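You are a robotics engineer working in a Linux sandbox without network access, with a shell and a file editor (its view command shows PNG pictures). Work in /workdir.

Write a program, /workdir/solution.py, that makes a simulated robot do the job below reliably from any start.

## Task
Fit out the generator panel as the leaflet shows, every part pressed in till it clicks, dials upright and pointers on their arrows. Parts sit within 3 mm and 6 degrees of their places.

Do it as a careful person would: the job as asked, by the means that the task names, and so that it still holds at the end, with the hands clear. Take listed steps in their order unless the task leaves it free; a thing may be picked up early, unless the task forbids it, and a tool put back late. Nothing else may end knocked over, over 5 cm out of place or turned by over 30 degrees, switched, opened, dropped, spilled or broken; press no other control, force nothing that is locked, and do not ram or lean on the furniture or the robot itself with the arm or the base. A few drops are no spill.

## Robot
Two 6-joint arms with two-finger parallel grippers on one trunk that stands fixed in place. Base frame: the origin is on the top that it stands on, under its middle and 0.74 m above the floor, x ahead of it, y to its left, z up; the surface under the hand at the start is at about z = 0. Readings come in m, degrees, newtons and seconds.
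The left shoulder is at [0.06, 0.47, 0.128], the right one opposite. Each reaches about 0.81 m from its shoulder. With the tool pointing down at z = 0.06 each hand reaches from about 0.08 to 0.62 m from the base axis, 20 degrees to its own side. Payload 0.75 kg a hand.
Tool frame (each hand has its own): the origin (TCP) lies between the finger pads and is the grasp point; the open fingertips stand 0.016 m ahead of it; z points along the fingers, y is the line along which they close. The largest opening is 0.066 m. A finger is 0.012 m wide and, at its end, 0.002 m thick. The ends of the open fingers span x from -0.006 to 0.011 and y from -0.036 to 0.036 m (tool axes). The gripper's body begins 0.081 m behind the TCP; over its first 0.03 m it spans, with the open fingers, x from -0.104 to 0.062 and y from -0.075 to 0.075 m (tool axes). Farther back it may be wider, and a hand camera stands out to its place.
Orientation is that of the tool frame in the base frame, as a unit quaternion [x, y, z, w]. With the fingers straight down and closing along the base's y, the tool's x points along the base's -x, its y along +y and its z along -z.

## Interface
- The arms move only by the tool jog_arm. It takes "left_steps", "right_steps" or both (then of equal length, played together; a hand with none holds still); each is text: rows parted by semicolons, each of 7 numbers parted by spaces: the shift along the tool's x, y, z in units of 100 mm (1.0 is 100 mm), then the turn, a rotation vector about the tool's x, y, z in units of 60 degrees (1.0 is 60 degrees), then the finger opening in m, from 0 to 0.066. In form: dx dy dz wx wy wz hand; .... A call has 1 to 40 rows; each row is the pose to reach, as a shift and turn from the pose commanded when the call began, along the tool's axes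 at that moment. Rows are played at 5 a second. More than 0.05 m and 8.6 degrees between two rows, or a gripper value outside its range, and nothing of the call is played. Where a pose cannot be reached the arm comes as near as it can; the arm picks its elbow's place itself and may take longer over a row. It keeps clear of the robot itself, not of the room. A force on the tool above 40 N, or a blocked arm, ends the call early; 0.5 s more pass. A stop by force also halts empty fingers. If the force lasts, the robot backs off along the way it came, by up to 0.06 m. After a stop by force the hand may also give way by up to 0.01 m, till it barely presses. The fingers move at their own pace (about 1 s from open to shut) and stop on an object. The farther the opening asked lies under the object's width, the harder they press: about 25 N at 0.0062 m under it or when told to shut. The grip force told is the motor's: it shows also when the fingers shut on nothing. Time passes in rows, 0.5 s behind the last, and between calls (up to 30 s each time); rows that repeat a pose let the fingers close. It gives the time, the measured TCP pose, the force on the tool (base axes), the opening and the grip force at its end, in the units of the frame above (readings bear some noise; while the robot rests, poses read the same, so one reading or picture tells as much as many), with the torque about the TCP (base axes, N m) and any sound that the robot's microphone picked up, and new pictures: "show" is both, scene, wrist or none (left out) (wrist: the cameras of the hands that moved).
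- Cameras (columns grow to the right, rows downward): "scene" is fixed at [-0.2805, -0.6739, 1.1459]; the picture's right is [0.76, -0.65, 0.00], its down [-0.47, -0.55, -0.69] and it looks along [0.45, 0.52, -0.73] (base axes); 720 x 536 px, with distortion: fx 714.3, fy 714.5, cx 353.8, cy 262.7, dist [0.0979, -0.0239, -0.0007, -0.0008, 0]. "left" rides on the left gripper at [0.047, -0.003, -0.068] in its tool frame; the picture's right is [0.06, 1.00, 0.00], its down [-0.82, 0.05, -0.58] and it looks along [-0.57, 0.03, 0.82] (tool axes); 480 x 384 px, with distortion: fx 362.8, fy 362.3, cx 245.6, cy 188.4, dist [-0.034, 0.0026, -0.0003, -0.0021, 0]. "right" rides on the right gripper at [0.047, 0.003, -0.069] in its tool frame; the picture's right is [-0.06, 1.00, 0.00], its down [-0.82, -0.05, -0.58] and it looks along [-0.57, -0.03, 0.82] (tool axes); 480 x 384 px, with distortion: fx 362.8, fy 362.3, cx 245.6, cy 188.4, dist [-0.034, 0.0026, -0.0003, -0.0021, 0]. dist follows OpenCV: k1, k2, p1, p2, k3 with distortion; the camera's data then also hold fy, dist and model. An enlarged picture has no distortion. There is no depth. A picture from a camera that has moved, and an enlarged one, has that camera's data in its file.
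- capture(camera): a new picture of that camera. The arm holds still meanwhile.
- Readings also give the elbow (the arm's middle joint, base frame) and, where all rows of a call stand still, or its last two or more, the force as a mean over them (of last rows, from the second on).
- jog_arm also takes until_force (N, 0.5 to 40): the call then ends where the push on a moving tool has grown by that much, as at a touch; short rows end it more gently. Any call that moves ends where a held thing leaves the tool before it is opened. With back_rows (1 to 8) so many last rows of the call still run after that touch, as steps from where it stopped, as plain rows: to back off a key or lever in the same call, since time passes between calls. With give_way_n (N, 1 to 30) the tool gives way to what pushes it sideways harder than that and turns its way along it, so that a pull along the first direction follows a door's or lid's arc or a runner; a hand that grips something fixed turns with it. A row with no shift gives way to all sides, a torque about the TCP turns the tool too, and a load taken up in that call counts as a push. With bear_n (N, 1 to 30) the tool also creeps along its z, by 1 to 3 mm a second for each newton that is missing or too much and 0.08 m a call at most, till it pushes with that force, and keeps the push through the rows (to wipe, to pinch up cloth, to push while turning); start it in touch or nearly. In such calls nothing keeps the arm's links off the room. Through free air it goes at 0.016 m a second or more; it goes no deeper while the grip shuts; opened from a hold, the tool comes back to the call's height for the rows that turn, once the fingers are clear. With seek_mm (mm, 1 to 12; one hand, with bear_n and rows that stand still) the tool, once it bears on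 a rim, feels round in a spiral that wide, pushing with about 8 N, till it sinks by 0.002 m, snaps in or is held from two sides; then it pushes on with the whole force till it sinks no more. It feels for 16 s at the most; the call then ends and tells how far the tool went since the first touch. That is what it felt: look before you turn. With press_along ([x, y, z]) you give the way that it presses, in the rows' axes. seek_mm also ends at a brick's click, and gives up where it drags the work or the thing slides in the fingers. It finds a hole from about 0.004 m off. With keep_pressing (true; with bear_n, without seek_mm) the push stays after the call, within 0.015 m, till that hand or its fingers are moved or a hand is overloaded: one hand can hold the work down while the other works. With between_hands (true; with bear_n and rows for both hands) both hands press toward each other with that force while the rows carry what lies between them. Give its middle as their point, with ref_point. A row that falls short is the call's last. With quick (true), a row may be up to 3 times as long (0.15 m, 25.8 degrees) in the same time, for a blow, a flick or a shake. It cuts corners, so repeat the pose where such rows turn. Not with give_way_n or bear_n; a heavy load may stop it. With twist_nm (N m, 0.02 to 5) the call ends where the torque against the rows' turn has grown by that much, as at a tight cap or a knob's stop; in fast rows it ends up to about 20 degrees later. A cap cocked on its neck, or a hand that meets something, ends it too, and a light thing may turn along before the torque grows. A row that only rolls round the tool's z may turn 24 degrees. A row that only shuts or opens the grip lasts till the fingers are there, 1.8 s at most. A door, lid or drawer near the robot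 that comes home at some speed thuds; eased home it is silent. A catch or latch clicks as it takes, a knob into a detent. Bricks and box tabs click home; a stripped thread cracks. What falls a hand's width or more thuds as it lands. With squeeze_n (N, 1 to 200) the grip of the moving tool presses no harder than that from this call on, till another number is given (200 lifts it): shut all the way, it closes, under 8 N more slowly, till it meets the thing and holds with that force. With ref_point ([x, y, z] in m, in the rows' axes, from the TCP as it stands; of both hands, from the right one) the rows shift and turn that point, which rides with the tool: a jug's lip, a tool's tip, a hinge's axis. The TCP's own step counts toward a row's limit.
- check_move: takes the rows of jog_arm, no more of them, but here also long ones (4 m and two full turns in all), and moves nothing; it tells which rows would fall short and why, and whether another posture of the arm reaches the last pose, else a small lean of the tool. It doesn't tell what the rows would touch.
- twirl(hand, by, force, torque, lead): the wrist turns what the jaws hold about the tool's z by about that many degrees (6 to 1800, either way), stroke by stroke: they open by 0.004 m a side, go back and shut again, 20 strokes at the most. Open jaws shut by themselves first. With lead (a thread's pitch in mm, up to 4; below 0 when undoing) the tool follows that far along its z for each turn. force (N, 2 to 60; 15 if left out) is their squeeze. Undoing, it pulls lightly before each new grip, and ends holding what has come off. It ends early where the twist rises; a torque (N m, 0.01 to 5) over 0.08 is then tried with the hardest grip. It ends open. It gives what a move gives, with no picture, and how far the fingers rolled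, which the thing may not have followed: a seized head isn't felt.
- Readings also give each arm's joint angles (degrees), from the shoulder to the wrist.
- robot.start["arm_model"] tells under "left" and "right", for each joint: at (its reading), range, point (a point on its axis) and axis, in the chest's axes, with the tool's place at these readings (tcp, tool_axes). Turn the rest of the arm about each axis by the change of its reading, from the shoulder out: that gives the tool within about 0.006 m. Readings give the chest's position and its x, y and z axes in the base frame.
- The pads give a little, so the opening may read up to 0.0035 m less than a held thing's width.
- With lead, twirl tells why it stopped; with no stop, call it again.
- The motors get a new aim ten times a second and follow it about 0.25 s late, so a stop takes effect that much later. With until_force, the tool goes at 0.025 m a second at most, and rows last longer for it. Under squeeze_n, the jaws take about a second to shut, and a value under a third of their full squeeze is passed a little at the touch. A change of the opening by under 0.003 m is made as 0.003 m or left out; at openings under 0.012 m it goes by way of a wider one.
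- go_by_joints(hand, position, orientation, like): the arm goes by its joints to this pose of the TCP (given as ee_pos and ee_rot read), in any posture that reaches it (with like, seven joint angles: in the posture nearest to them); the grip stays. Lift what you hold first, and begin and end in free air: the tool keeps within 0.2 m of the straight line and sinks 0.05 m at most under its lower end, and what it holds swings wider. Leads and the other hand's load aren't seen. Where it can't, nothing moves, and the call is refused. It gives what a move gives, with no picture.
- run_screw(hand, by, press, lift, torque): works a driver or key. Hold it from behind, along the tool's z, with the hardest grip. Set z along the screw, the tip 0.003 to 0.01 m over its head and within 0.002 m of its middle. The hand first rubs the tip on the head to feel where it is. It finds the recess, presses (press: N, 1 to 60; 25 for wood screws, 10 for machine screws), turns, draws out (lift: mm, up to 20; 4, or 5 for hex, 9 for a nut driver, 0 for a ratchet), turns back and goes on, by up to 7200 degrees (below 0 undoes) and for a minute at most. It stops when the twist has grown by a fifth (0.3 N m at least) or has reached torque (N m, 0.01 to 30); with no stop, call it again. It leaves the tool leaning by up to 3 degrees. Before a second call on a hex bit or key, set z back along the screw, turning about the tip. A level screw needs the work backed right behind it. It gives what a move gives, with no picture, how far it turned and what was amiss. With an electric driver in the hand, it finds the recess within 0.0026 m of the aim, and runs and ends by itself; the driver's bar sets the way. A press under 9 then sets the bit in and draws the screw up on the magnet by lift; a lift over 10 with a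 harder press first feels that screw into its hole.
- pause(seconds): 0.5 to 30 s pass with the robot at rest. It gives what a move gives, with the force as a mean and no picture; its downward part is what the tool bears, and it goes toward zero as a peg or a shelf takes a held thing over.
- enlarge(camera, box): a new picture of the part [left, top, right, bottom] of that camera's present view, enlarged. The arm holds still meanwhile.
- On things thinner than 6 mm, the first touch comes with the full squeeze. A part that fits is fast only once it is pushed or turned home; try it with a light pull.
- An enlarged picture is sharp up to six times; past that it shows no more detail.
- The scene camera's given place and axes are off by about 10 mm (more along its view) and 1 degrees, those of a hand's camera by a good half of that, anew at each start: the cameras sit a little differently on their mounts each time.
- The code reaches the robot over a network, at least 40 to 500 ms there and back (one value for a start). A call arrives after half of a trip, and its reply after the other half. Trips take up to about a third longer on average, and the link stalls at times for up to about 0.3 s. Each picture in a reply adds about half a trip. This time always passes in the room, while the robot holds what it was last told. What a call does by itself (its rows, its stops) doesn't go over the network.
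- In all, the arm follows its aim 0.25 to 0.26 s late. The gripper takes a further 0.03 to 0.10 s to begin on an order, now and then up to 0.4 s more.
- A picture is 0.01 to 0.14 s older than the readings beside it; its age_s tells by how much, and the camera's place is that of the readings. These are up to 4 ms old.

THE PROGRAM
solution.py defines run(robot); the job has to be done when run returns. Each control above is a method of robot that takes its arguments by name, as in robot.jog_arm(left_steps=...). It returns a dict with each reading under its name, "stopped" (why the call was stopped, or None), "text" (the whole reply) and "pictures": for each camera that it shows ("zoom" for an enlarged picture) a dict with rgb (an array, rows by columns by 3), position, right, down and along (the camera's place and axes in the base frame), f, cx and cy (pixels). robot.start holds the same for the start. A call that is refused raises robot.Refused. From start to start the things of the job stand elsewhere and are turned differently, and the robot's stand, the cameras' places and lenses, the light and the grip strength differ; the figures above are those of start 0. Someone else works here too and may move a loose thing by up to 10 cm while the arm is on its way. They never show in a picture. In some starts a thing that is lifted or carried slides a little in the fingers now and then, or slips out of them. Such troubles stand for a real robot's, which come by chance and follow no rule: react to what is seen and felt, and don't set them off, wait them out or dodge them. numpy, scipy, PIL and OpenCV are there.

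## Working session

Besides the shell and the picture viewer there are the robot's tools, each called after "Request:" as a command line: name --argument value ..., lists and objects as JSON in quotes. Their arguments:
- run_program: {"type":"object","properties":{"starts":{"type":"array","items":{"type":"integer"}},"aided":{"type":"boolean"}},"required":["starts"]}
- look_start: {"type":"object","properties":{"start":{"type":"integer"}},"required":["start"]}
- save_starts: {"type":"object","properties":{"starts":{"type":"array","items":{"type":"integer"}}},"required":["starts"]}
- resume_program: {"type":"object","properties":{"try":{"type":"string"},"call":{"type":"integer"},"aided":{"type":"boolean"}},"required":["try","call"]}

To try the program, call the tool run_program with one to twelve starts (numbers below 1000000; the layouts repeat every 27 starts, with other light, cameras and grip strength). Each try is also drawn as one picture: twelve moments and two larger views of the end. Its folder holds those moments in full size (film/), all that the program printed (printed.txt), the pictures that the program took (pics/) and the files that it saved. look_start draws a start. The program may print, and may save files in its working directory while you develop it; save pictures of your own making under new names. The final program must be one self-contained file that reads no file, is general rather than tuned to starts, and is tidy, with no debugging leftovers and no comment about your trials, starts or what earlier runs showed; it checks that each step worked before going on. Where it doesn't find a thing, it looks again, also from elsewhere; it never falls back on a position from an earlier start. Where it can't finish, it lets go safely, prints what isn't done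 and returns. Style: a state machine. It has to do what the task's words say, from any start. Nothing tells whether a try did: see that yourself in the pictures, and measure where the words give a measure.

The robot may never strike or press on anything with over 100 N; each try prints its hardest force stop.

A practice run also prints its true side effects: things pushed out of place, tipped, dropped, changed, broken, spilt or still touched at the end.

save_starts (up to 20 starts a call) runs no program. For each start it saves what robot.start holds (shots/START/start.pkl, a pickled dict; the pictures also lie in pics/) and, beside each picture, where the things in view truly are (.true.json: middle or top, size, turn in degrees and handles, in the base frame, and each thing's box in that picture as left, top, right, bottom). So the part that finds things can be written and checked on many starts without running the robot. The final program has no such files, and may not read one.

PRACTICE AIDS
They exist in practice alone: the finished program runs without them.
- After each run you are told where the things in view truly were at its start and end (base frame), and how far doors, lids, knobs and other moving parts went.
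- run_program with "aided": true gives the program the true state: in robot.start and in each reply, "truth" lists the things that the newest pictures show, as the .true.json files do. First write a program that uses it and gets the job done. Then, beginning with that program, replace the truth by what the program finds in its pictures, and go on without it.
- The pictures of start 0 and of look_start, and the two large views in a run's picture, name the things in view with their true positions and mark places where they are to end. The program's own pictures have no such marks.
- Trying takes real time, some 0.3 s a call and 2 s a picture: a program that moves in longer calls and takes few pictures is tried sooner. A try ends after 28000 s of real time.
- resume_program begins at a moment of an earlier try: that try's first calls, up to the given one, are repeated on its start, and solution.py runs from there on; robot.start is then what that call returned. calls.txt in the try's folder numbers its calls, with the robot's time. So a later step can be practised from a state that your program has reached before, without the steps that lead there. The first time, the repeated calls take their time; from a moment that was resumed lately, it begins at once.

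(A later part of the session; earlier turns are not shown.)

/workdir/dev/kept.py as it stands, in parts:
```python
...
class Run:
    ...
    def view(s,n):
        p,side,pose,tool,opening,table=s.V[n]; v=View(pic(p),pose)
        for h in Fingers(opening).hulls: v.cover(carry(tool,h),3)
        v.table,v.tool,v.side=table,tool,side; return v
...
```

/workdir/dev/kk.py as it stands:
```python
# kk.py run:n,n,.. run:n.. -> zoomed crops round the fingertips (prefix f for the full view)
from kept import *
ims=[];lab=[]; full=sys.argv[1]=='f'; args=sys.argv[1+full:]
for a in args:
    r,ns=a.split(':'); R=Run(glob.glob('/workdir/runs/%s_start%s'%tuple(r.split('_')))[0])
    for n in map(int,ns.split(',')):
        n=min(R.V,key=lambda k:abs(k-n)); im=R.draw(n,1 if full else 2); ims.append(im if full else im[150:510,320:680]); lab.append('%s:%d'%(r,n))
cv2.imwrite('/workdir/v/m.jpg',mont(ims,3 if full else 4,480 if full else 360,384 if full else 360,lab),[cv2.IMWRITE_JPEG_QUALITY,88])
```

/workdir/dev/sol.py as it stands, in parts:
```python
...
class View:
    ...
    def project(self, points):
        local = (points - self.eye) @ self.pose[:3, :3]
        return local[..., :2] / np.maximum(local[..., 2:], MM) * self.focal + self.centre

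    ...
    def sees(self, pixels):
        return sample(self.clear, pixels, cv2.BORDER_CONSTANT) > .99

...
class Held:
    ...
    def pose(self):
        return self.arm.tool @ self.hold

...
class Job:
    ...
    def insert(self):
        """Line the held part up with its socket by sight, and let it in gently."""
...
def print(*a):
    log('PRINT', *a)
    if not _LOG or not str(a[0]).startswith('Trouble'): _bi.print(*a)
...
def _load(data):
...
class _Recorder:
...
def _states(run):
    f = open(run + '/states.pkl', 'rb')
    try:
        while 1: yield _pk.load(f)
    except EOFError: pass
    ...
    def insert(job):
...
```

View /workdir/runs/038_start38/pics/000_scene.png

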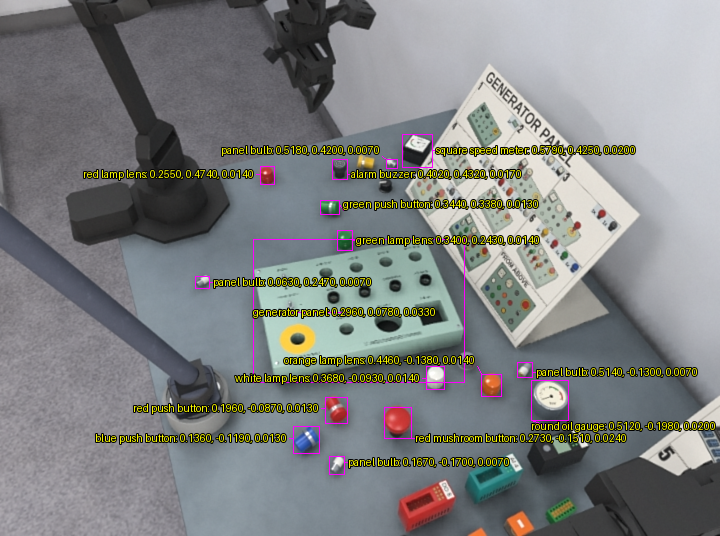

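Request:
run_program --starts '[27,28,29,30,31,32,33,34,35]'

```text
start 27: the program ran to its end; ended at 1719 s after 1081 calls; force stops 0; side effects: none; picture: runs/039_start27/film.png
truly, at the start (base frame, m): generator panel middle [0.24, 0.128, 0.033], turned 179.0 degrees; square speed meter middle [0.43, 0.423, 0.02], turned -36.0 degrees; round oil gauge middle [0.443, -0.134, 0.02], turned -105.0 degrees; alarm buzzer middle [0.278, 0.352, 0.017], turned 99.0 degrees; red mushroom button middle [0.265, -0.169, 0.024], turned 39.0 degrees; panel bulb middle [0.182, 0.301, 0.007], turned 164.0 degrees; panel bulb middle [0.311, -0.058, 0.007], turned -119.0 degrees; panel bulb middle [0.453, 0.178, 0.007], turned 123.0 degrees; panel bulb middle [0.332, 0.28, 0.007], turned -160.0 degrees; white lamp lens middle [0.236, -0.078, 0.014], turned 117.0 degrees; green lamp lens middle [0.416, 0.282, 0.014], turned 5.0 degrees; orange lamp lens middle [0.362, -0.158, 0.014], turned 8.0 degrees; red lamp lens middle [0.302, 0.444, 0.014], turned -50.0 degrees; blue push button middle [0.415, -0.03, 0.013], turned -25.0 degrees; green push button middle [0.569, 0.459, 0.013], turned -81.0 degrees; red push button middle [0.199, -0.148, 0.013], turned 158.0 degrees
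truly, at the end (base frame, m): generator panel middle [0.24, 0.128, 0.033], turned 179.0 degrees; square speed meter middle [0.356, 0.066, 0.044], turned 179.0 degrees; round oil gauge middle [0.28, 0.067, 0.044], turned 179.0 degrees; alarm buzzer middle [0.208, 0.069, 0.049], turned 173.0 degrees; red mushroom button middle [0.126, 0.07, 0.056], turned -22.0 degrees; panel bulb middle [0.368, 0.131, 0.064], turned 76.0 degrees; panel bulb middle [0.258, 0.134, 0.064], turned -31.0 degrees; white lamp lens middle [0.368, 0.131, 0.067], turned -109.0 degrees; green lamp lens middle [0.313, 0.133, 0.067], turned 107.0 degrees; orange lamp lens middle [0.258, 0.134, 0.067], turned 141.0 degrees; red lamp lens middle [0.203, 0.135, 0.067], turned -97.0 degrees; blue push button middle [0.369, 0.191, 0.049], turned -7.0 degrees; green push button middle [0.314, 0.192, 0.049], turned -92.0 degrees; red push button middle [0.259, 0.194, 0.049], turned -112.0 degrees; yellow push button middle [0.204, 0.195, 0.049], turned 115.0 degrees; black pointer knob middle [0.128, 0.138, 0.063], turned 176.0 degrees
All parts are in.

start 28: the program ran to its end; ended at 1611 s after 1064 calls; force stops 0; side effects: none; picture: runs/039_start28/film.png
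truly, at the start (base frame, m): generator panel middle [0.299, 0.109, 0.033], turned 1.0 degrees; square speed meter middle [0.331, 0.478, 0.02], turned 51.0 degrees; round oil gauge middle [0.335, -0.133, 0.02], turned -54.0 degrees; alarm buzzer middle [0.089, 0.33, 0.017], turned 116.0 degrees; red mushroom button middle [0.315, -0.051, 0.024], turned 55.0 degrees; panel bulb middle [0.468, 0.267, 0.007], turned 140.0 degrees; panel bulb middle [0.45, -0.06, 0.007], turned -79.0 degrees; panel bulb middle [0.324, 0.324, 0.007], turned 133.0 degrees; panel bulb middle [0.33, -0.227, 0.007], turned -157.0 degrees; green lamp lens middle [0.219, 0.298, 0.014], turned 117.0 degrees; orange lamp lens middle [0.22, -0.2, 0.014], turned -67.0 degrees; red lamp lens middle [0.585, 0.381, 0.014], turned 171.0 degrees; blue push button middle [0.226, -0.057, 0.013], turned 95.0 degrees; red push button middle [0.133, -0.096, 0.013], turned 71.0 degrees; yellow push button middle [0.41, 0.334, 0.013], turned 134.0 degrees; black pointer knob middle [0.469, 0.4, 0.009], turned -94.0 degrees
truly, at the end (base frame, m): generator panel middle [0.299, 0.108, 0.033], turned 1.0 degrees; square speed meter middle [0.18, 0.167, 0.044], turned 1.0 degrees; round oil gauge middle [0.256, 0.168, 0.044], turned 2.0 degrees; alarm buzzer middle [0.328, 0.169, 0.049], turned -169.0 degrees; red mushroom button middle [0.41, 0.17, 0.056], turned 145.0 degrees; panel bulb middle [0.226, 0.102, 0.064], turned 122.0 degrees; panel bulb middle [0.171, 0.101, 0.064], turned 42.0 degrees; panel bulb middle [0.336, 0.103, 0.064], turned 102.0 degrees; white lamp lens middle [0.171, 0.101, 0.067], turned 48.0 degrees; green lamp lens middle [0.226, 0.102, 0.067], turned 136.0 degrees; orange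 lamp lens middle [0.281, 0.102, 0.067], turned 143.0 degrees; red lamp lens middle [0.336, 0.103, 0.067], turned -130.0 degrees; blue push button middle [0.172, 0.041, 0.049], turned -150.0 degrees; green push button middle [0.227, 0.042, 0.049], turned -59.0 degrees; red push button middle [0.282, 0.042, 0.048], turned -20.0 degrees; yellow push button middle [0.337, 0.043, 0.049], turned -86.0 degrees
All parts are in.

start 29: the program ran to its end; ended at 2063 s after 1203 calls; force stops 0; side effects: none; picture: runs/039_start29/film.png
truly, at the start (base frame, m): generator panel middle [0.249, 0.115, 0.033], turned -11.0 degrees; square speed meter middle [0.516, 0.499, 0.02], turned -96.0 degrees; round oil gauge middle [0.499, -0.071, 0.02], turned -116.0 degrees; alarm buzzer middle [0.203, 0.282, 0.017], turned 107.0 degrees; red mushroom button middle [0.093, -0.1, 0.024], turned -126.0 degrees; panel bulb middle [0.393, 0.505, 0.007], turned -96.0 degrees; panel bulb middle [0.323, -0.066, 0.007], turned 65.0 degrees; panel bulb middle [0.238, 0.386, 0.007], turned -126.0 degrees; panel bulb middle [0.157, -0.097, 0.007], turned 147.0 degrees; white lamp lens middle [0.47, 0.028, 0.014], turned 30.0 degrees; green lamp lens middle [0.288, 0.385, 0.014], turned -161.0 degrees; orange lamp lens middle [0.369, -0.067, 0.014], turned 18.0 degrees; red lamp lens middle [0.135, 0.318, 0.014], turned -166.0 degrees; blue push button middle [0.431, -0.095, 0.013], turned -83.0 degrees; green push button middle [0.372, 0.427, 0.013], turned -68.0 degrees; red push button middle [0.581, -0.054, 0.013], turned 142.0 degrees
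truly, at the end (base frame, m): generator panel middle [0.249, 0.115, 0.033], turned -10.0 degrees; square speed meter middle [0.143, 0.196, 0.044], turned -11.0 degrees; round oil gauge middle [0.218, 0.182, 0.044], turned -11.0 degrees; alarm buzzer middle [0.289, 0.169, 0.049], turned -158.0 degrees; red mushroom button middle [0.37, 0.154, 0.056], turned -113.0 degrees; panel bulb middle [0.284, 0.103, 0.064], turned -11.0 degrees; white lamp lens middle [0.122, 0.133, 0.067], turned -145.0 degrees; green lamp lens middle [0.176, 0.123, 0.067], turned -127.0 degrees; orange lamp lens middle [0.23, 0.113, 0.067], turned -83.0 degrees; red lamp lens middle [0.284, 0.103, 0.067], turned -26.0 degrees; blue push button middle [0.111, 0.074, 0.049], turned 19.0 degrees; green push button middle [0.165, 0.064, 0.049], turned -100.0 degrees; red push button middle [0.219, 0.054, 0.049], turned 39.0 degrees; yellow push button middle [0.273, 0.044, 0.049], turned 28.0 degrees; black pointer knob middle [0.357, 0.087, 0.063], turned -11.0 degrees; grey pointer knob middle [0.346, 0.028, 0.063], turned -10.0 degrees
All parts are in.

start 30: the program ran to its end; ended at 2073 s after 1123 calls; force stops 0; side effects: none; picture: runs/039_start30/film.png
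truly, at the start (base frame, m): generator panel middle [0.32, 0.11, 0.033], turned -90.0 degrees; square speed meter middle [0.553, 0.396, 0.02], turned -63.0 degrees; round oil gauge middle [0.6, -0.208, 0.02], turned 121.0 degrees; alarm buzzer middle [0.262, 0.424, 0.017], turned -90.0 degrees; red mushroom button middle [0.365, -0.105, 0.024], turned 70.0 degrees; panel bulb middle [0.131, 0.265, 0.007], turned 169.0 degrees; panel bulb middle [0.299, -0.203, 0.007], turned -51.0 degrees; panel bulb middle [0.202, 0.352, 0.007], turned 116.0 degrees; panel bulb middle [0.458, 0.056, 0.007], turned -91.0 degrees; white lamp lens middle [0.124, 0.048, 0.014], turned -135.0 degrees; green lamp lens middle [0.552, 0.47, 0.014], turned -111.0 degrees; orange lamp lens middle [0.464, -0.109, 0.014], turned -79.0 degrees; red lamp lens middle [0.358, 0.462, 0.014], turned -156.0 degrees; blue push button middle [0.144, -0.021, 0.013], turned 100.0 degrees; green push button middle [0.265, 0.339, 0.013], turned 37.0 degrees; red push button middle [0.029, -0.134, 0.013], turned -12.0 degrees
truly, at the end (base frame, m): generator panel middle [0.32, 0.11, 0.033], turned -90.0 degrees; square speed meter middle [0.38, 0.228, 0.044], turned -90.0 degrees; round oil gauge middle [0.38, 0.152, 0.044], turned -90.0 degrees; alarm buzzer middle [0.38, 0.08, 0.049], turned 13.0 degrees; red mushroom button middle [0.38, -0.002, 0.056], turned -20.0 degrees; white lamp lens middle [0.314, 0.238, 0.067], turned 106.0 degrees; green lamp lens middle [0.314, 0.183, 0.067], turned 114.0 degrees; orange lamp lens middle [0.314, 0.128, 0.067], turned -9.0 degrees; red lamp lens middle [0.314, 0.073, 0.067], turned -50.0 degrees; blue push button middle [0.254, 0.238, 0.049], turned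 -165.0 degrees; green push button middle [0.254, 0.183, 0.049], turned -103.0 degrees; red push button middle [0.254, 0.128, 0.049], turned -123.0 degrees; yellow push button middle [0.254, 0.073, 0.049], turned 145.0 degrees; black pointer knob middle [0.312, -0.002, 0.063], turned -90.0 degrees; grey pointer knob middle [0.252, -0.002, 0.063], turned -90.0 degrees; console backplane middle [0.32, -0.55, 0.013], turned -90.0 degrees
All parts are in.

start 31: the program ran to its end; ended at 1702 s after 1138 calls; force stops 0; side effects: none; picture: runs/039_start31/film.png
truly, at the start (base frame, m): generator panel middle [0.32, 0.11, 0.033], turned -90.0 degrees; square speed meter middle [0.525, 0.391, 0.02], turned -73.0 degrees; round oil gauge middle [0.434, -0.14, 0.02], turned -47.0 degrees; alarm buzzer middle [0.389, 0.34, 0.017], turned 52.0 degrees; red mushroom button middle [0.177, -0.13, 0.024], turned 102.0 degrees; panel bulb middle [0.31, 0.32, 0.007], turned -161.0 degrees; panel bulb middle [0.479, 0.04, 0.007], turned 143.0 degrees; panel bulb middle [0.142, 0.233, 0.007], turned 70.0 degrees; panel bulb middle [0.5, -0.231, 0.007], turned -167.0 degrees; white lamp lens middle [0.304, -0.197, 0.014], turned -70.0 degrees; green lamp lens middle [0.305, 0.417, 0.014], turned -30.0 degrees; orange lamp lens middle [0.508, -0.182, 0.014], turned -25.0 degrees; red lamp lens middle [0.233, 0.487, 0.014], turned -77.0 degrees; blue push button middle [0.1, 0.07, 0.013], turned -172.0 degrees; green push button middle [0.473, 0.299, 0.013], turned -94.0 degrees; red push button middle [0.351, -0.125, 0.013], turned -132.0 degrees
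truly, at the end (base frame, m): generator panel middle [0.32, 0.11, 0.033], turned -90.0 degrees; square speed meter middle [0.38, 0.228, 0.044], turned -90.0 degrees; round oil gauge middle [0.38, 0.152, 0.044], turned -89.0 degrees; alarm buzzer middle [0.38, 0.08, 0.049], turned -143.0 degrees; red mushroom button middle [0.38, -0.002, 0.056], turned -32.0 degrees; panel bulb middle [0.314, 0.183, 0.064], turned 70.0 degrees; panel bulb middle [0.314, 0.238, 0.064], turned 87.0 degrees; white lamp lens middle [0.314, 0.238, 0.067], turned 95.0 degrees; green lamp lens middle [0.314, 0.183, 0.067], turned 1.0 degrees; orange lamp lens middle [0.314, 0.128, 0.067], turned 51.0 degrees; red lamp lens middle [0.314, 0.073, 0.067], turned -106.0 degrees; blue push button middle [0.254, 0.238, 0.049], turned -6.0 degrees; green push button middle [0.254, 0.183, 0.049], turned 178.0 degrees; red push button middle [0.254, 0.128, 0.049], turned -79.0 degrees; yellow push button middle [0.254, 0.073, 0.049], turned -151.0 degrees; black pointer knob middle [0.312, -0.002, 0.063], turned -89.0 degrees
All parts are in.

start 32: the program ran to its end; ended at 1607 s after 1079 calls; force stops 0; side effects: none; picture: runs/039_start32/film.png
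truly, at the start (base frame, m): generator panel middle [0.32, 0.11, 0.033], turned -90.0 degrees; square speed meter middle [0.446, 0.42, 0.02], turned -96.0 degrees; round oil gauge middle [0.433, -0.205, 0.02], turned 19.0 degrees; red mushroom button middle [0.326, -0.146, 0.024], turned -158.0 degrees; panel bulb middle [0.176, 0.276, 0.007], turned -148.0 degrees; panel bulb middle [0.321, -0.088, 0.007], turned 130.0 degrees; panel bulb middle [0.469, 0.229, 0.007], turned -119.0 degrees; panel bulb middle [0.262, -0.134, 0.007], turned 55.0 degrees; white lamp lens middle [0.525, -0.158, 0.014], turned -146.0 degrees; orange lamp lens middle [0.621, -0.18, 0.014], turned -168.0 degrees; red lamp lens middle [0.387, 0.335, 0.014], turned -14.0 degrees; blue push button middle [0.453, -0.101, 0.013], turned -12.0 degrees; green push button middle [0.119, 0.133, 0.013], turned -65.0 degrees; red push button middle [0.238, -0.18, 0.013], turned 178.0 degrees; yellow push button middle [0.15, 0.053, 0.013], turned -104.0 degrees; black pointer knob middle [0.517, 0.362, 0.009], turned -72.0 degrees
truly, at the end (base frame, m): generator panel middle [0.32, 0.11, 0.033], turned -90.0 degrees; square speed meter middle [0.38, 0.228, 0.044], turned -90.0 degrees; round oil gauge middle [0.38, 0.152, 0.044], turned -90.0 degrees; alarm buzzer middle [0.38, 0.08, 0.049], turned -97.0 degrees; red mushroom button middle [0.38, -0.002, 0.056], turned 127.0 degrees; panel bulb middle [0.314, 0.128, 0.064], turned -78.0 degrees; white lamp lens middle [0.314, 0.238, 0.067], turned -86.0 degrees; green lamp lens middle [0.314, 0.183, 0.067], turned -64.0 degrees; orange lamp lens middle [0.314, 0.128, 0.067], turned -136.0 degrees; red lamp lens middle [0.314, 0.073,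 0.067], turned -90.0 degrees; blue push button middle [0.254, 0.238, 0.049], turned -145.0 degrees; green push button middle [0.254, 0.183, 0.049], turned 23.0 degrees; red push button middle [0.254, 0.128, 0.049], turned -90.0 degrees; yellow push button middle [0.254, 0.073, 0.049], turned -131.0 degrees; black pointer knob middle [0.312, -0.002, 0.063], turned -90.0 degrees; grey pointer knob middle [0.252, -0.002, 0.063], turned -89.0 degrees
All parts are in.

start 33: the program ran to its end; ended at 2039 s after 1125 calls; force stops 0; side effects: none; picture: runs/039_start33/film.png
truly, at the start (base frame, m): generator panel middle [0.319, 0.168, 0.033], turned -89.0 degrees; square speed meter middle [0.503, 0.544, 0.02], turned -106.0 degrees; round oil gauge middle [0.34, -0.077, 0.02], turned 167.0 degrees; alarm buzzer middle [0.256, 0.425, 0.017], turned 96.0 degrees; red mushroom button middle [0.143, -0.124, 0.024], turned 113.0 degrees; panel bulb middle [0.255, 0.368, 0.007], turned 87.0 degrees; panel bulb middle [0.471, 0.036, 0.007], turned 108.0 degrees; panel bulb middle [0.453, 0.391, 0.007], turned -162.0 degrees; panel bulb middle [0.148, -0.026, 0.007], turned 163.0 degrees; white lamp lens middle [0.355, -0.172, 0.014], turned 154.0 degrees; green lamp lens middle [0.151, 0.291, 0.014], turned 69.0 degrees; orange lamp lens middle [0.502, -0.149, 0.014], turned -4.0 degrees; red lamp lens middle [0.603, 0.483, 0.014], turned -36.0 degrees; blue push button middle [0.154, 0.109, 0.013], turned -109.0 degrees; green push button middle [0.16, 0.166, 0.013], turned 111.0 degrees; red push button middle [0.217, -0.088, 0.013], turned -175.0 degrees
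truly, at the end (base frame, m): generator panel middle [0.319, 0.168, 0.033], turned -89.0 degrees; square speed meter middle [0.377, 0.287, 0.044], turned -89.0 degrees; round oil gauge middle [0.378, 0.211, 0.044], turned -89.0 degrees; alarm buzzer middle [0.379, 0.139, 0.049], turned -23.0 degrees; red mushroom button middle [0.381, 0.057, 0.056], turned 25.0 degrees; panel bulb middle [0.312, 0.186, 0.064], turned 177.0 degrees; white lamp lens middle [0.311, 0.296, 0.067], turned -115.0 degrees; green lamp lens middle [0.312, 0.241, 0.067], turned 25.0 degrees; orange lamp lens middle [0.312, 0.186, 0.067], turned 177.0 degrees; red lamp lens middle [0.313, 0.131, 0.067], turned -155.0 degrees; blue push button middle [0.251, 0.295, 0.049], turned -116.0 degrees; green push button middle [0.252, 0.24, 0.049], turned 73.0 degrees; red push button middle [0.252, 0.185, 0.049], turned -89.0 degrees; yellow push button middle [0.253, 0.13, 0.049], turned 117.0 degrees; black pointer knob middle [0.313, 0.056, 0.063], turned -89.0 degrees; grey pointer knob middle [0.253, 0.055, 0.063], turned -87.0 degrees
All parts are in.

start 34: the program ran to its end; ended at 2615 s after 1459 calls; force stops 0; side effects: none; picture: runs/039_start34/film.png
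truly, at the start (base frame, m): generator panel middle [0.324, 0.148, 0.033], turned -85.0 degrees; square speed meter middle [0.089, 0.333, 0.02], turned 112.0 degrees; round oil gauge middle [0.564, -0.193, 0.02], turned 22.0 degrees; alarm buzzer middle [0.328, 0.383, 0.017], turned -79.0 degrees; red mushroom button middle [0.093, -0.111, 0.024], turned 149.0 degrees; panel bulb middle [0.177, 0.39, 0.007], turned -20.0 degrees; panel bulb middle [0.153, 0.151, 0.007], turned -135.0 degrees; panel bulb middle [0.581, 0.424, 0.007], turned 96.0 degrees; panel bulb middle [0.419, -0.128, 0.007], turned 148.0 degrees; white lamp lens middle [0.479, -0.157, 0.014], turned -36.0 degrees; green lamp lens middle [0.082, 0.169, 0.014], turned -163.0 degrees; orange lamp lens middle [0.167, 0.071, 0.014], turned 17.0 degrees; red lamp lens middle [0.517, 0.339, 0.014], turned -77.0 degrees; blue push button middle [0.179, -0.058, 0.013], turned 31.0 degrees; green push button middle [0.505, 0.422, 0.013], turned -175.0 degrees; red push button middle [0.236, -0.152, 0.013], turned -118.0 degrees
truly, at the end (base frame, m): generator panel middle [0.324, 0.148, 0.033], turned -85.0 degrees; square speed meter middle [0.375, 0.27, 0.044], turned -85.0 degrees; round oil gauge middle [0.381, 0.194, 0.044], turned -85.0 degrees; alarm buzzer middle [0.387, 0.123, 0.049], turned 135.0 degrees; red mushroom button middle [0.393, 0.041, 0.056], turned 3.0 degrees; panel bulb middle [0.317, 0.165, 0.064], turned 86.0 degrees; white lamp lens middle [0.308, 0.275, 0.067], turned 108.0 degrees; green lamp lens middle [0.313, 0.22, 0.067], turned 96.0 degrees; orange lamp lens middle [0.317, 0.165, 0.067], turned -127.0 degrees; red lamp lens middle [0.517, 0.339, 0.014], turned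 -77.0 degrees; blue push button middle [0.248, 0.27, 0.049], turned 129.0 degrees; green push button middle [0.253, 0.215, 0.049], turned 34.0 degrees; red push button middle [0.236, -0.152, 0.013], turned -118.0 degrees; yellow push button middle [0.161, 0.207, 0.013], turned 109.0 degrees; black pointer knob middle [0.337, 0.46, 0.009], turned -28.0 degrees; grey pointer knob middle [0.35, -0.134, 0.009], turned 163.0 degrees

start 35: the program ran to its end; ended at 1862 s after 1067 calls; force stops 0; side effects: none; picture: runs/039_start35/film.png
truly, at the start (base frame, m): generator panel middle [0.32, 0.16, 0.033], turned -90.0 degrees; square speed meter middle [0.493, 0.457, 0.02], turned 19.0 degrees; round oil gauge middle [0.546, -0.125, 0.02], turned -103.0 degrees; alarm buzzer middle [0.263, 0.401, 0.017], turned -45.0 degrees; red mushroom button middle [0.349, -0.163, 0.024], turned 90.0 degrees; panel bulb middle [0.442, 0.547, 0.007], turned -69.0 degrees; panel bulb middle [0.435, -0.077, 0.007], turned 80.0 degrees; panel bulb middle [0.459, 0.131, 0.007], turned 80.0 degrees; panel bulb middle [0.17, 0.161, 0.007], turned 46.0 degrees; white lamp lens middle [0.463, 0.06, 0.014], turned 2.0 degrees; green lamp lens middle [0.196, 0.457, 0.014], turned 32.0 degrees; orange lamp lens middle [0.363, -0.087, 0.014], turned -93.0 degrees; red lamp lens middle [0.32, 0.38, 0.014], turned -174.0 degrees; blue push button middle [0.299, -0.089, 0.013], turned 53.0 degrees; green push button middle [0.294, 0.469, 0.013], turned 165.0 degrees; red push button middle [0.169, 0.032, 0.013], turned -15.0 degrees
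truly, at the end (base frame, m): generator panel middle [0.32, 0.16, 0.033], turned -90.0 degrees; square speed meter middle [0.38, 0.278, 0.044], turned -90.0 degrees; round oil gauge middle [0.38, 0.202, 0.044], turned -90.0 degrees; alarm buzzer middle [0.38, 0.13, 0.049], turned -136.0 degrees; red mushroom button middle [0.38, 0.048, 0.056], turned -135.0 degrees; panel bulb middle [0.314, 0.233, 0.064], turned 92.0 degrees; white lamp lens middle [0.314, 0.288, 0.067], turned 92.0 degrees; green lamp lens middle [0.314, 0.233, 0.067], turned -58.0 degrees; orange lamp lens middle [0.314, 0.178, 0.067], turned -67.0 degrees; red lamp lens middle [0.314, 0.123, 0.067], turned 126.0 degrees; blue push button middle [0.254, 0.288, 0.049], turned -105.0 degrees; green push button middle [0.254, 0.233, 0.049], turned -142.0 degrees; red push button middle [0.254, 0.178, 0.049], turned 32.0 degrees; yellow push button middle [0.254, 0.123, 0.049], turned 2.0 degrees; black pointer knob middle [0.312, 0.048, 0.063], turned -90.0 degrees; grey pointer knob middle [0.252, 0.048, 0.063], turned -90.0 degrees
All parts are in.
```

```bash
cd /workdir && grep -E "Trouble|leg |<|verify |Not done|== give" runs/039_start34/log.txt | awk -F'[[ ]' '$2>=280' | cut -c1-150 | head -70
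```

```text
[288 588s] leg oil gauge [ 440. -119.   23.] 0.12 left lean -38 roll 0 w 52+16 gap 21.2 [0.44 0.39 0.  ] [0. 0. 1.]
[314 628s] leg oil gauge [442. 392.  19.] 1.0 left lean -0 roll 0 w 52+16 gap 24.0 None [0. 0. 1.]
[342 669s] == verify oil gauge cpu 110
[343 669s] verify False paint 0.43 share 0.83 [ 0.25 -0.56  0.2  -0.15  0.39 -0.  ]
[352 683s]    < jog_arm heard: snap
[356 689s] == verify oil gauge cpu 111
[357 689s] verify True paint 0.43 share 0.84 [-0.09 -0.52 -0.99 -0.18  0.42  0.  ]
[359 691s] leg buzzer [330. 381.  17.] 1.0 left lean -0 roll 0 w 30+16 gap 24.0 None [0. 0. 1.]
[388 737s]    < jog_arm heard: snap
[392 742s] == verify buzzer cpu 114
[393 742s] verify True paint 0.56 share 0.98 [-0.01  0.15  0.12  0.19  0.53  0.  ]
[396 749s] leg mushroom button [  96. -112.   21.] 1.0 right lean 20 roll 0 w 40+16 gap 24.0 None [0. 0. 1.]
[423 791s]    < jog_arm heard: snap
[427 796s] == verify mushroom button cpu 116
[428 796s] verify True paint 0.40 share 1.00 [ 0.15  0.05 -1.53  0.06  0.03 -0.  ]
[432 808s] leg bulb [155. 149.   6.] 0.0 left lean -0 roll 8 w 13+16 gap 8.3 [0.32 0.39 0.  ] [0.26 0.97 0.  ]
[453 835s] leg bulb [319. 383.   6.] 0.0 left lean 40 roll 0 w 13+16 gap 15.3 [0.44 0.39 0.  ] [0. 0. 1.]
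[475 863s] leg bulb [442. 387.  12.] 1.0 left lean -0 roll 0 w 13+16 gap 24.0 None [0. 0. 1.]
[499 893s]    < jog_arm heard: snap
[503 897s] == verify bulb cpu 121
[504 897s] verify True paint 0.24 share 0.82 [ 0.17 -0.03 -0.13  0.15 -0.22 -0.  ]
[506 902s] leg bulb [178. 388.   6.] 0.0 left lean 25 roll 0 w 13+16 gap 11.1 [0.41 0.42 0.  ] [-0.5   0.87  0.  ]
[528 932s] leg bulb [413. 416.   6.] 0.0 left lean 40 roll 0 w 13+16 gap 15.1 [0.44 0.36 0.  ] [0. 0. 1.]
[551 966s] leg bulb [441. 359.  12.] 1.0 left lean -0 roll 0 w 13+16 gap 24.0 None [0. 0. 1.]
[576 1000s]    < jog_arm heard: snap
[580 1004s] == verify bulb cpu 127
[581 1004s] verify True paint 0.20 share 0.85 [-0.1   0.07 -0.55  0.42  0.35  0.  ]
[583 1009s] leg bulb [581. 424.   6.] 0.0 left lean 5 roll 0 w 13+16 gap 24.0 [0.35 0.39 0.  ] [-0.26  0.97  0.  ]
[606 1040s] leg bulb [353. 382.   6.] 0.0 left lean 40 roll 0 w 13+16 gap 15.1 [0.44 0.39 0.  ] [0. 0. 1.]
[629 1073s] leg bulb [441. 386.  12.] 1.0 left lean -0 roll 0 w 13+16 gap 24.0 None [0. 0. 1.]
[654 1105s]    < jog_arm heard: snap
[658 1110s] == verify bulb cpu 132
[659 1110s] verify True paint 0.20 share 0.84 [ 0.08 -0.04 -0.55 -0.24 -0.43 -0.  ]
[769 1340s] PRINT Trouble: the bulb was not found
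[847 1509s] PRINT Trouble: the bulb was not found
[935 1700s] PRINT Trouble: the bulb was not found
[1000 1838s] PRINT Trouble: the fingers cannot get at the bulb
[1194 2247s] PRINT Trouble: the bulb was not found
[1194 2247s] == give_up bulb cpu 347
[1198 2257s] leg white lens [ 524. -197.   14.] 1.0 right lean -10 roll 0 w 28+16 gap 24.0 [ 0.29 -0.06  0.  ] [0. 0. 1.]
[1219 2283s] leg white lens [290. -61.  15.] 1.0 left lean 5 roll 0 w 28+16 gap 13.6 None [0. 0. 1.]
[1247 2326s]    < jog_arm heard: snap
[1251 2331s] == verify white lens cpu 350
[1252 2331s] verify True paint 0.55 share 0.92 [ 0.15 -0.16  0.31 -0.45  0.46  0.  ]
[1254 2335s] leg green lens [ 84. 167.  13.] 1.0 left lean 20 roll 0 w 28+16 gap 16.8 None [0. 0. 1.]
[1278 2366s]    < jog_arm heard: snap
[1282 2371s] == verify green lens cpu 353
[1283 2371s] verify True paint 0.40 share 0.87 [-0.32 -0.21  0.2  -0.23  1.19 -0.  ]
[1285 2374s] leg orange lens [170.  69.  14.] 1.0 left lean 10 roll 0 w 28+16 gap 20.0 None [0. 0. 1.]
[1312 2411s]    < jog_arm heard: snap
[1316 2416s] == verify orange lens cpu 355
[1317 2416s] verify True paint 0.43 share 0.88 [ 0.08 -0.37 -1.64 -0.73 -0.28 -0.  ]
[1319 2419s] leg blue button [183. -59.  14.] 0.12 right lean 12 roll 0 w 29+16 gap 22.7 [ 0.44 -0.12  0.  ] [-0.5   0.86  0.12]
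[1342 2454s] leg blue button [ 447. -130.   14.] 0.12 left lean -43 roll 0 w 29+16 gap 16.0 [0.32 0.39 0.  ] [0. 0. 1.]
[1366 2489s] leg blue button [320. 391.  16.] 1.0 left lean -0 roll 0 w 29+16 gap 24.0 None [0. 0. 1.]
[1391 2524s]    < jog_arm heard: snap
[1395 2529s] == verify blue button cpu 360
[1396 2529s] verify True paint 0.59 share 0.84 [ 0.07  0.27 -0.68 -0.48  0.14 -0.  ]
[1398 2531s] leg green button [507. 422.  14.] 0.12 left lean 33 roll 0 w 29+16 gap 24.0 [0.41 0.42 0.  ] [0. 0. 1.]
[1420 2559s] leg green button [410. 421.  17.] 1.0 left lean -0 roll 0 w 29+16 gap 24.0 None [0. 0. 1.]
[1445 2593s]    < jog_arm heard: snap
[1449 2598s] == verify green button cpu 363
[1450 2598s] verify True paint 0.60 share 0.83 [ 0.05  0.19 -0.11  0.08  0.06  0.  ]
```

```bash
cd /workdir && for s in 27 28 29 30 31 32 33 35; do echo "== $s"; grep -E "Trouble|No click" runs/039_start$s/log.txt | sed -E 's/PRINT Trouble: //; s/; the commanded.*//' | cut -c1-120; done
```

```text
== 27
[742 1216s] the blue button does not show where it was
== 28
== 29
[302 563s] the mushroom button did not enter its socket
[383 709s] the bulb does not show where it was
[664 1175s] the white lens does not show where it was
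== 30
== 31
[926 1403s] the red button does not show where it was
== 32
== 33
== 35
[172 379s] the oil gauge does not show where it was
```

```bash
cd /workdir && grep -E "Trouble|leg |<|verify |grip |hold |at landing|at grasp|confirm|== " runs/039_start34/log.txt | awk -F'[[ ]' '$2>=140&&$2<292' | cut -c1-170 | head -70; echo; grep -E "study" runs/039_start34/log.txt | awk -F'[[ ]' '$2<102 || $2>=659&&$2<1010' | grep bulb | sed -E "s/\('[^b][^)]*\),? ?//g; s/\('b[^u][^)]*\),? ?//g; s/\('buz[^)]*\),? ?//g" | cut -c1-120 | head -50
```

```text
[143 300s] at grasp [-0.43  0.64 -0.9  -0.14  0.35  0.24]
[145 301s] grip share 0.79 [ 0.49 -0.01 -0.1   0.05 -0.23  0.04] opening 49.8
[148 304s] hold 102 share 0.82 [-0.03 -0.    0.01 -0.01 -0.05 -0.  ] opening 49.8
[148 304s] == set_down oil gauge cpu 46
[150 309s] hold 102 share 0.65 [ 0.21 -0.05 -0.08  0.08  0.35  0.02] opening 49.8
[153 311s] hold 102 share 0.67 [-0.05 -0.04  0.02  0.03 -0.04  0.  ] opening 49.8
[155 314s] at landing [ 0.4  -0.21  0.94  0.08  0.11  0.03] tilt 0.1
[158 318s] == pick oil gauge cpu 46
[158 318s] leg oil gauge [289. -89.  20.] 1.0 left lean 10 roll 0 w 52+16 gap 24.0 None [0. 0. 1.]
[161 327s] confirm share 0.87 paint 0.58 [ 2.87 -1.19 -2.07 -0.    0.01  0.  ]
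[165 332s] at grasp [-0.54 -0.72 -0.89  0.15  0.11 -0.26]
[167 334s] grip share 0.87 [-0.5   0.1  -0.19 -0.06 -0.23 -0.04] opening 49.6
[170 337s] hold 90 share 0.90 [-0.11 -0.03  0.    0.03 -0.16  0.01] opening 49.6
[170 337s] == insert oil gauge cpu 47
[171 342s]    < jog_arm stopped in row 15 (left hand): the held thing left the tool; the commanded pose is now the measured one
[172 342s] PRINT Trouble: the left arm was halted: stopped in row 15 (left hand): the held thing left the tool; the commanded pose is now the measured one
[172 342s] == recover oil gauge cpu 47
[174 345s] == choose oil gauge cpu 47
[174 345s] == search oil gauge cpu 47
[261 547s] == choose oil gauge cpu 98
[261 547s] == examine oil gauge cpu 98
[263 551s] == pick oil gauge cpu 100
[263 551s] leg oil gauge [ 501. -167.   22.] 0.12 right lean -18 roll 0 w 39+16 gap 12.3 [ 0.44 -0.12  0.  ] [-0.7   0.7   0.12]
[266 562s] confirm share 0.77 paint 0.82 [ 0.06  0.12 -0.5   0.   -0.   -0.04]
[271 569s] at grasp [-0.02  1.02  2.44  0.06  0.01  0.03]
[273 570s] grip share 0.47 [-0.05 -1.04 -0.37 -0.61 -0.01  1.26] opening 39.2
[276 573s] hold 57 share 0.76 [-0.04  0.02  0.03 -0.02 -0.01 -0.01] opening 39.2
[276 573s] == set_down oil gauge cpu 101
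[278 577s] hold 57 share 0.70 [ 0.03  0.   -0.01  0.06  0.01  0.03] opening 39.2
[281 580s] hold 57 share 0.74 [ 0.06 -0.01 -0.08  0.03 -0.02  0.01] opening 39.2
[283 582s] at landing [-0.69 -0.36  1.13 -0.1  -0.14 -0.  ] tilt 82.8
[286 586s] == examine oil gauge cpu 102
[288 588s] == pick oil gauge cpu 104
[288 588s] leg oil gauge [ 440. -119.   23.] 0.12 left lean -38 roll 0 w 52+16 gap 21.2 [0.44 0.39 0.  ] [0. 0. 1.]
[291 598s] confirm share 0.84 paint 0.23 [ 4.07  1.42 -0.75 -0.01 -0.01 -0.16]

[38 80s] study right [('bulb', 0.31, 0.0)]
[44 96s] study left [('bulb', 0.32, -0.0)]
[46 101s] study left [('bulb', 0.35, -0.0), ('bulb', 0.24, 0.0)]
[50 110s] study left [('bulb', 0.22, 0.0)]
[52 113s] study left [('bulb', 0.3, 0.0)]
[56 123s] study left [('bulb', 0.34, 0.0)]
[58 127s] study left [('bulb', 0.26, 0.0)]
[60 132s] study left [('bulb', 0.3, 0.0)]
[67 147s] study right [('bulb', 0.24, -0.0)]
[80 177s] study left [('bulb', 0.33, 0.0)]
[84 187s] study left [('bulb', 0.35, 0.0)]
[87 194s] study left [('bulb', 0.32, 0.0)]
[92 207s] study right [('bulb', 0.21, -0.0)]
[94 210s] study right [('bulb', 0.31, 0.0)]
[970 1775s] study right [('bulb', 0.35, 0.0)]
[976 1788s] study right [('bulb', 0.28, -1.0)]
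[978 1791s] study right [('bulb', 0.26, 0.0)]
[982 1801s] study right [('bulb', 0.38, -0.0)]
[986 1809s] study right [('bulb', 0.29, 0.0)]
[988 1814s] study right [('bulb', 0.29, -0.0)]
[992 1821s] study right [('bulb', 0.32, 0.0)]
[996 1830s] study right [('bulb', 0.29, -0.0)]
[998 1834s] study right [('bulb', 0.3, -1.0)]
[1000 1838s] study right [('bulb', 0.28, -1.0)]
[1004 1844s] study right [('bulb', 0.39, -0.0)]
[1006 1850s] study right [('bulb', 0.24, -0.0)]
[1008 1852s] study right [('bulb', 0.26, -0.0)]
```

```bash
cd /workdir/dev && cat > t_x.py <<'EOF'
import sys; sys.path.insert(0,'/workdir/dev')
from sol import *; import sol
np.set_printoptions(suppress=True,precision=3)
run='/workdir/runs/039_start34'
for n,name,data in sol._states(run):
    if 660<n<1200 and name in('examine','pick'):
        job=sol._load(data); print(n,name,job.part.middle,job.part.pose[:3,2],round(job.part.score,2))
EOF
python3 t_x.py; python3 kk.py f 039_34:970,976,982,988,996,1000,1004,1006,1008 | tail -2
```

```text
669 examine [ 0.506 -0.263  0.006] [0.064 0.998 0.   ] 0.22
679 examine [ 0.224 -0.539  0.006] [ 0.001 -1.     0.   ] 0.21
970 examine [ 0.231 -0.407  0.006] [ 1.    -0.018  0.   ] 0.35
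978 examine [ 0.221 -0.61   0.006] [-0.043 -0.999  0.   ] 0.26
982 examine [ 0.22  -0.689  0.006] [ 0.014 -1.    -0.   ] 0.38
986 examine [ 0.218 -0.547  0.006] [-0.014  1.     0.   ] 0.29
988 examine [ 0.222 -0.663  0.006] [ 0.011 -1.    -0.   ] 0.29
992 examine [ 0.219 -0.568  0.006] [-0.008  1.     0.   ] 0.32
996 examine [ 0.221 -0.502  0.006] [ 0.103  0.995 -0.   ] 0.29
998 examine [ 0.221 -0.412  0.012] [ 0. -0. -1.] 0.3
1000 pick [ 0.223 -0.416  0.012] [-0. -0. -1.] 0.28
1002 examine [ 0.223 -0.416  0.012] [-0. -0. -1.] 0.28
1004 examine [ 0.223 -0.619  0.006] [ 0.011 -1.    -0.   ] 0.39
1006 examine [ 0.22  -0.66   0.006] [ 0.011  1.    -0.   ] 0.24
1014 examine [ 0.22  -0.687  0.006] [-0.009  1.     0.   ] 0.32
1018 examine [ 0.221 -0.618  0.006] [-0.017  1.     0.   ] 0.29
1024 examine [ 0.22  -0.531  0.006] [-0.009  1.     0.   ] 0.32
1028 examine [ 0.221 -0.474  0.006] [0.008 1.    0.   ] 0.21
1037 examine [ 0.223 -0.589  0.006] [-0.002 -1.    -0.   ] 0.32
1041 examine [ 0.221 -0.522  0.006] [-0.019  1.     0.   ] 0.29
1043 examine [ 0.22  -0.457  0.006] [-0.001  1.     0.   ] 0.32
1047 examine [ 0.222 -0.415  0.006] [0.01 1.   0.  ] 0.36
1049 examine [ 0.222 -0.608  0.006] [ 0.001 -1.     0.   ] 0.42
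1053 examine [ 0.227 -0.695  0.006] [-1.     0.022 -0.   ] 0.29
1098 examine [0.246 0.105 0.065] [-0.571  0.496 -0.654] 0.3
1105 examine [0.249 0.271 0.051] [ 0.463  0.742 -0.486] 0.27
1113 examine [0.261 0.158 0.051] [ 0.661 -0.59  -0.464] 0.35
1122 examine [0.264 0.106 0.052] [-0.302 -0.857 -0.418] 0.24
1128 examine [0.259 0.211 0.053] [ 0.22   0.79  -0.572] 0.39
1183 examine [0.22  0.271 0.059] [ 0.047 -0.999 -0.021] 0.45
1194 examine [ 0.524 -0.196  0.014] [-0.  0.  1.] 0.7
1198 pick [ 0.524 -0.197  0.014] [ 0. -0.  1.] 0.47
```

View /workdir/v/m.jpg

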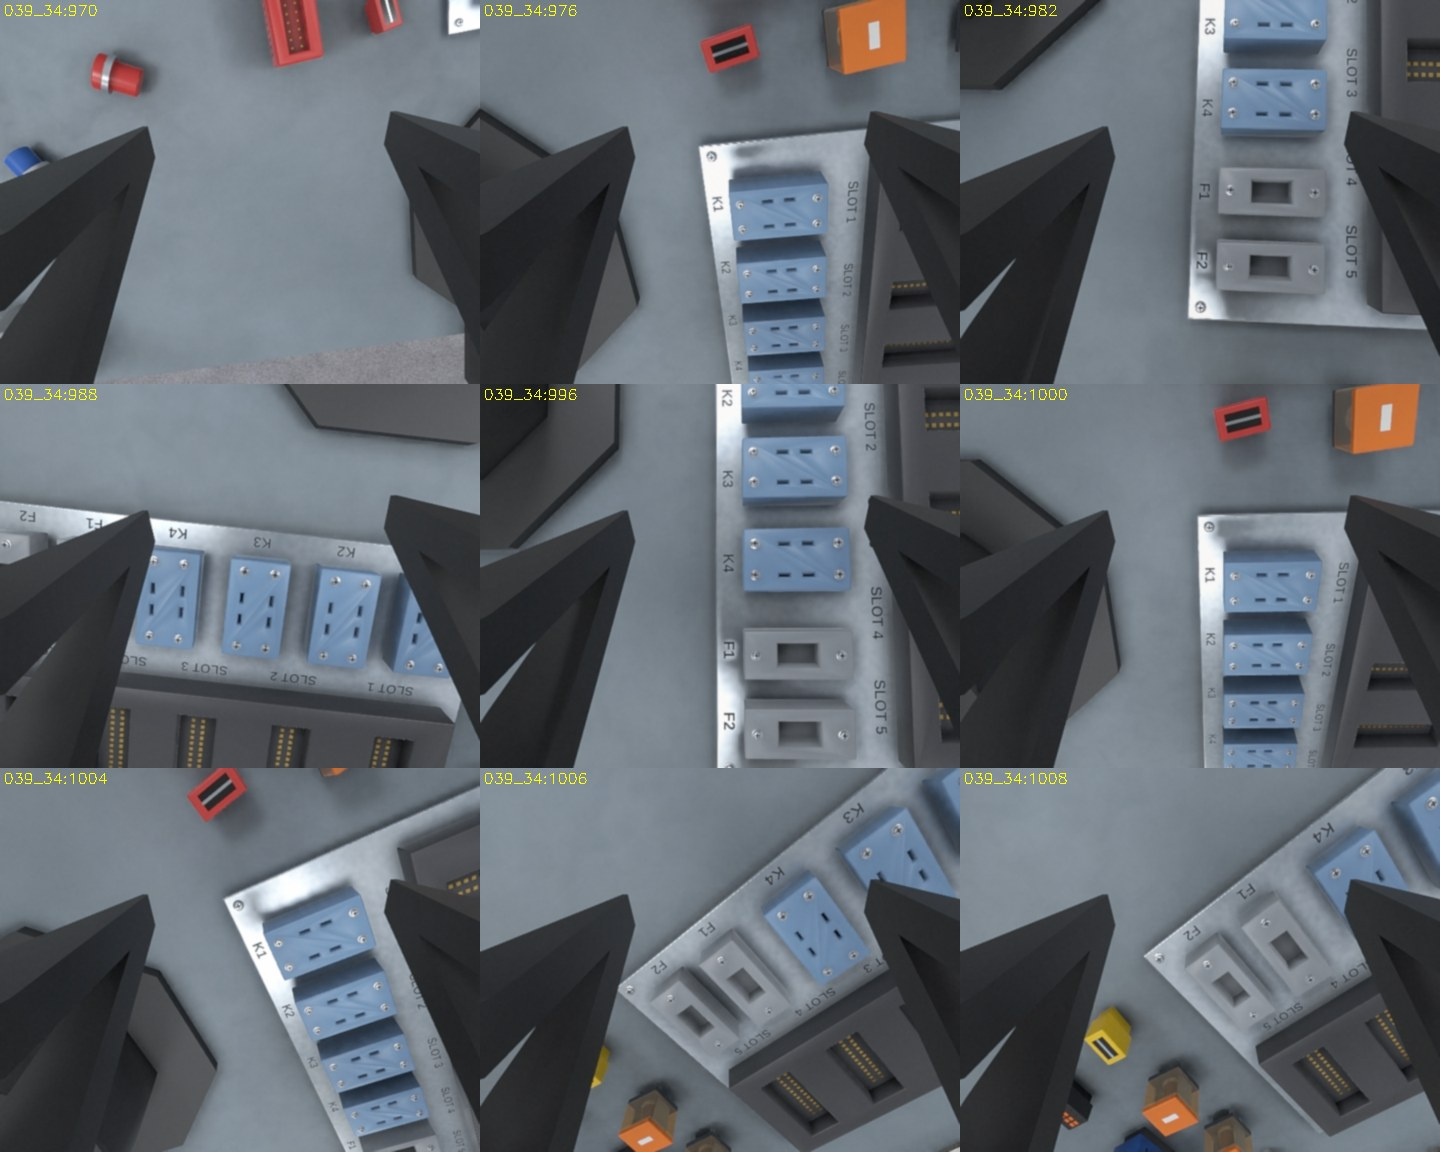

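```bash
cd /workdir && ls runs/039_start34 runs/039_start34/film | head -40; cd dev; cat > t_x.py <<'EOF'
from kept import *
R=Run('/workdir/runs/039_start34'); ns=[]
for n in sorted(R.V):
    if n<100 or 174<n<264 or 660<n<780:
        v=R.view(n); p=np.array([[.45,-.15,0],[.52,-.22,0]])
        if v.sees(v.project(p)).all(): ns.append(n)
print(ns)
EOF
python3 t_x.py
```

```text
runs/039_start34:
calls.txt
film
film.png
keep.pkl
log.txt
pics
printed.txt
rec.pkl
solution.py
states.pkl

runs/039_start34/film:
00_0s.png
01_59s.png
02_118s.png
03_254s.png
04_392s.png
05_615s.png
06_843s.png
07_1040s.png
08_1284s.png
09_1752s.png
10_2161s.png
11_2615s.png
[38, 56, 67, 94, 96, 202, 205, 261, 263, 672, 674, 679, 698, 729, 753, 755, 758]
```

```bash
cd /workdir/dev && python3 kk.py f 039_34:38,94,202,205,261,263,672,674,753 | tail -2
```

```text
(no output)
```

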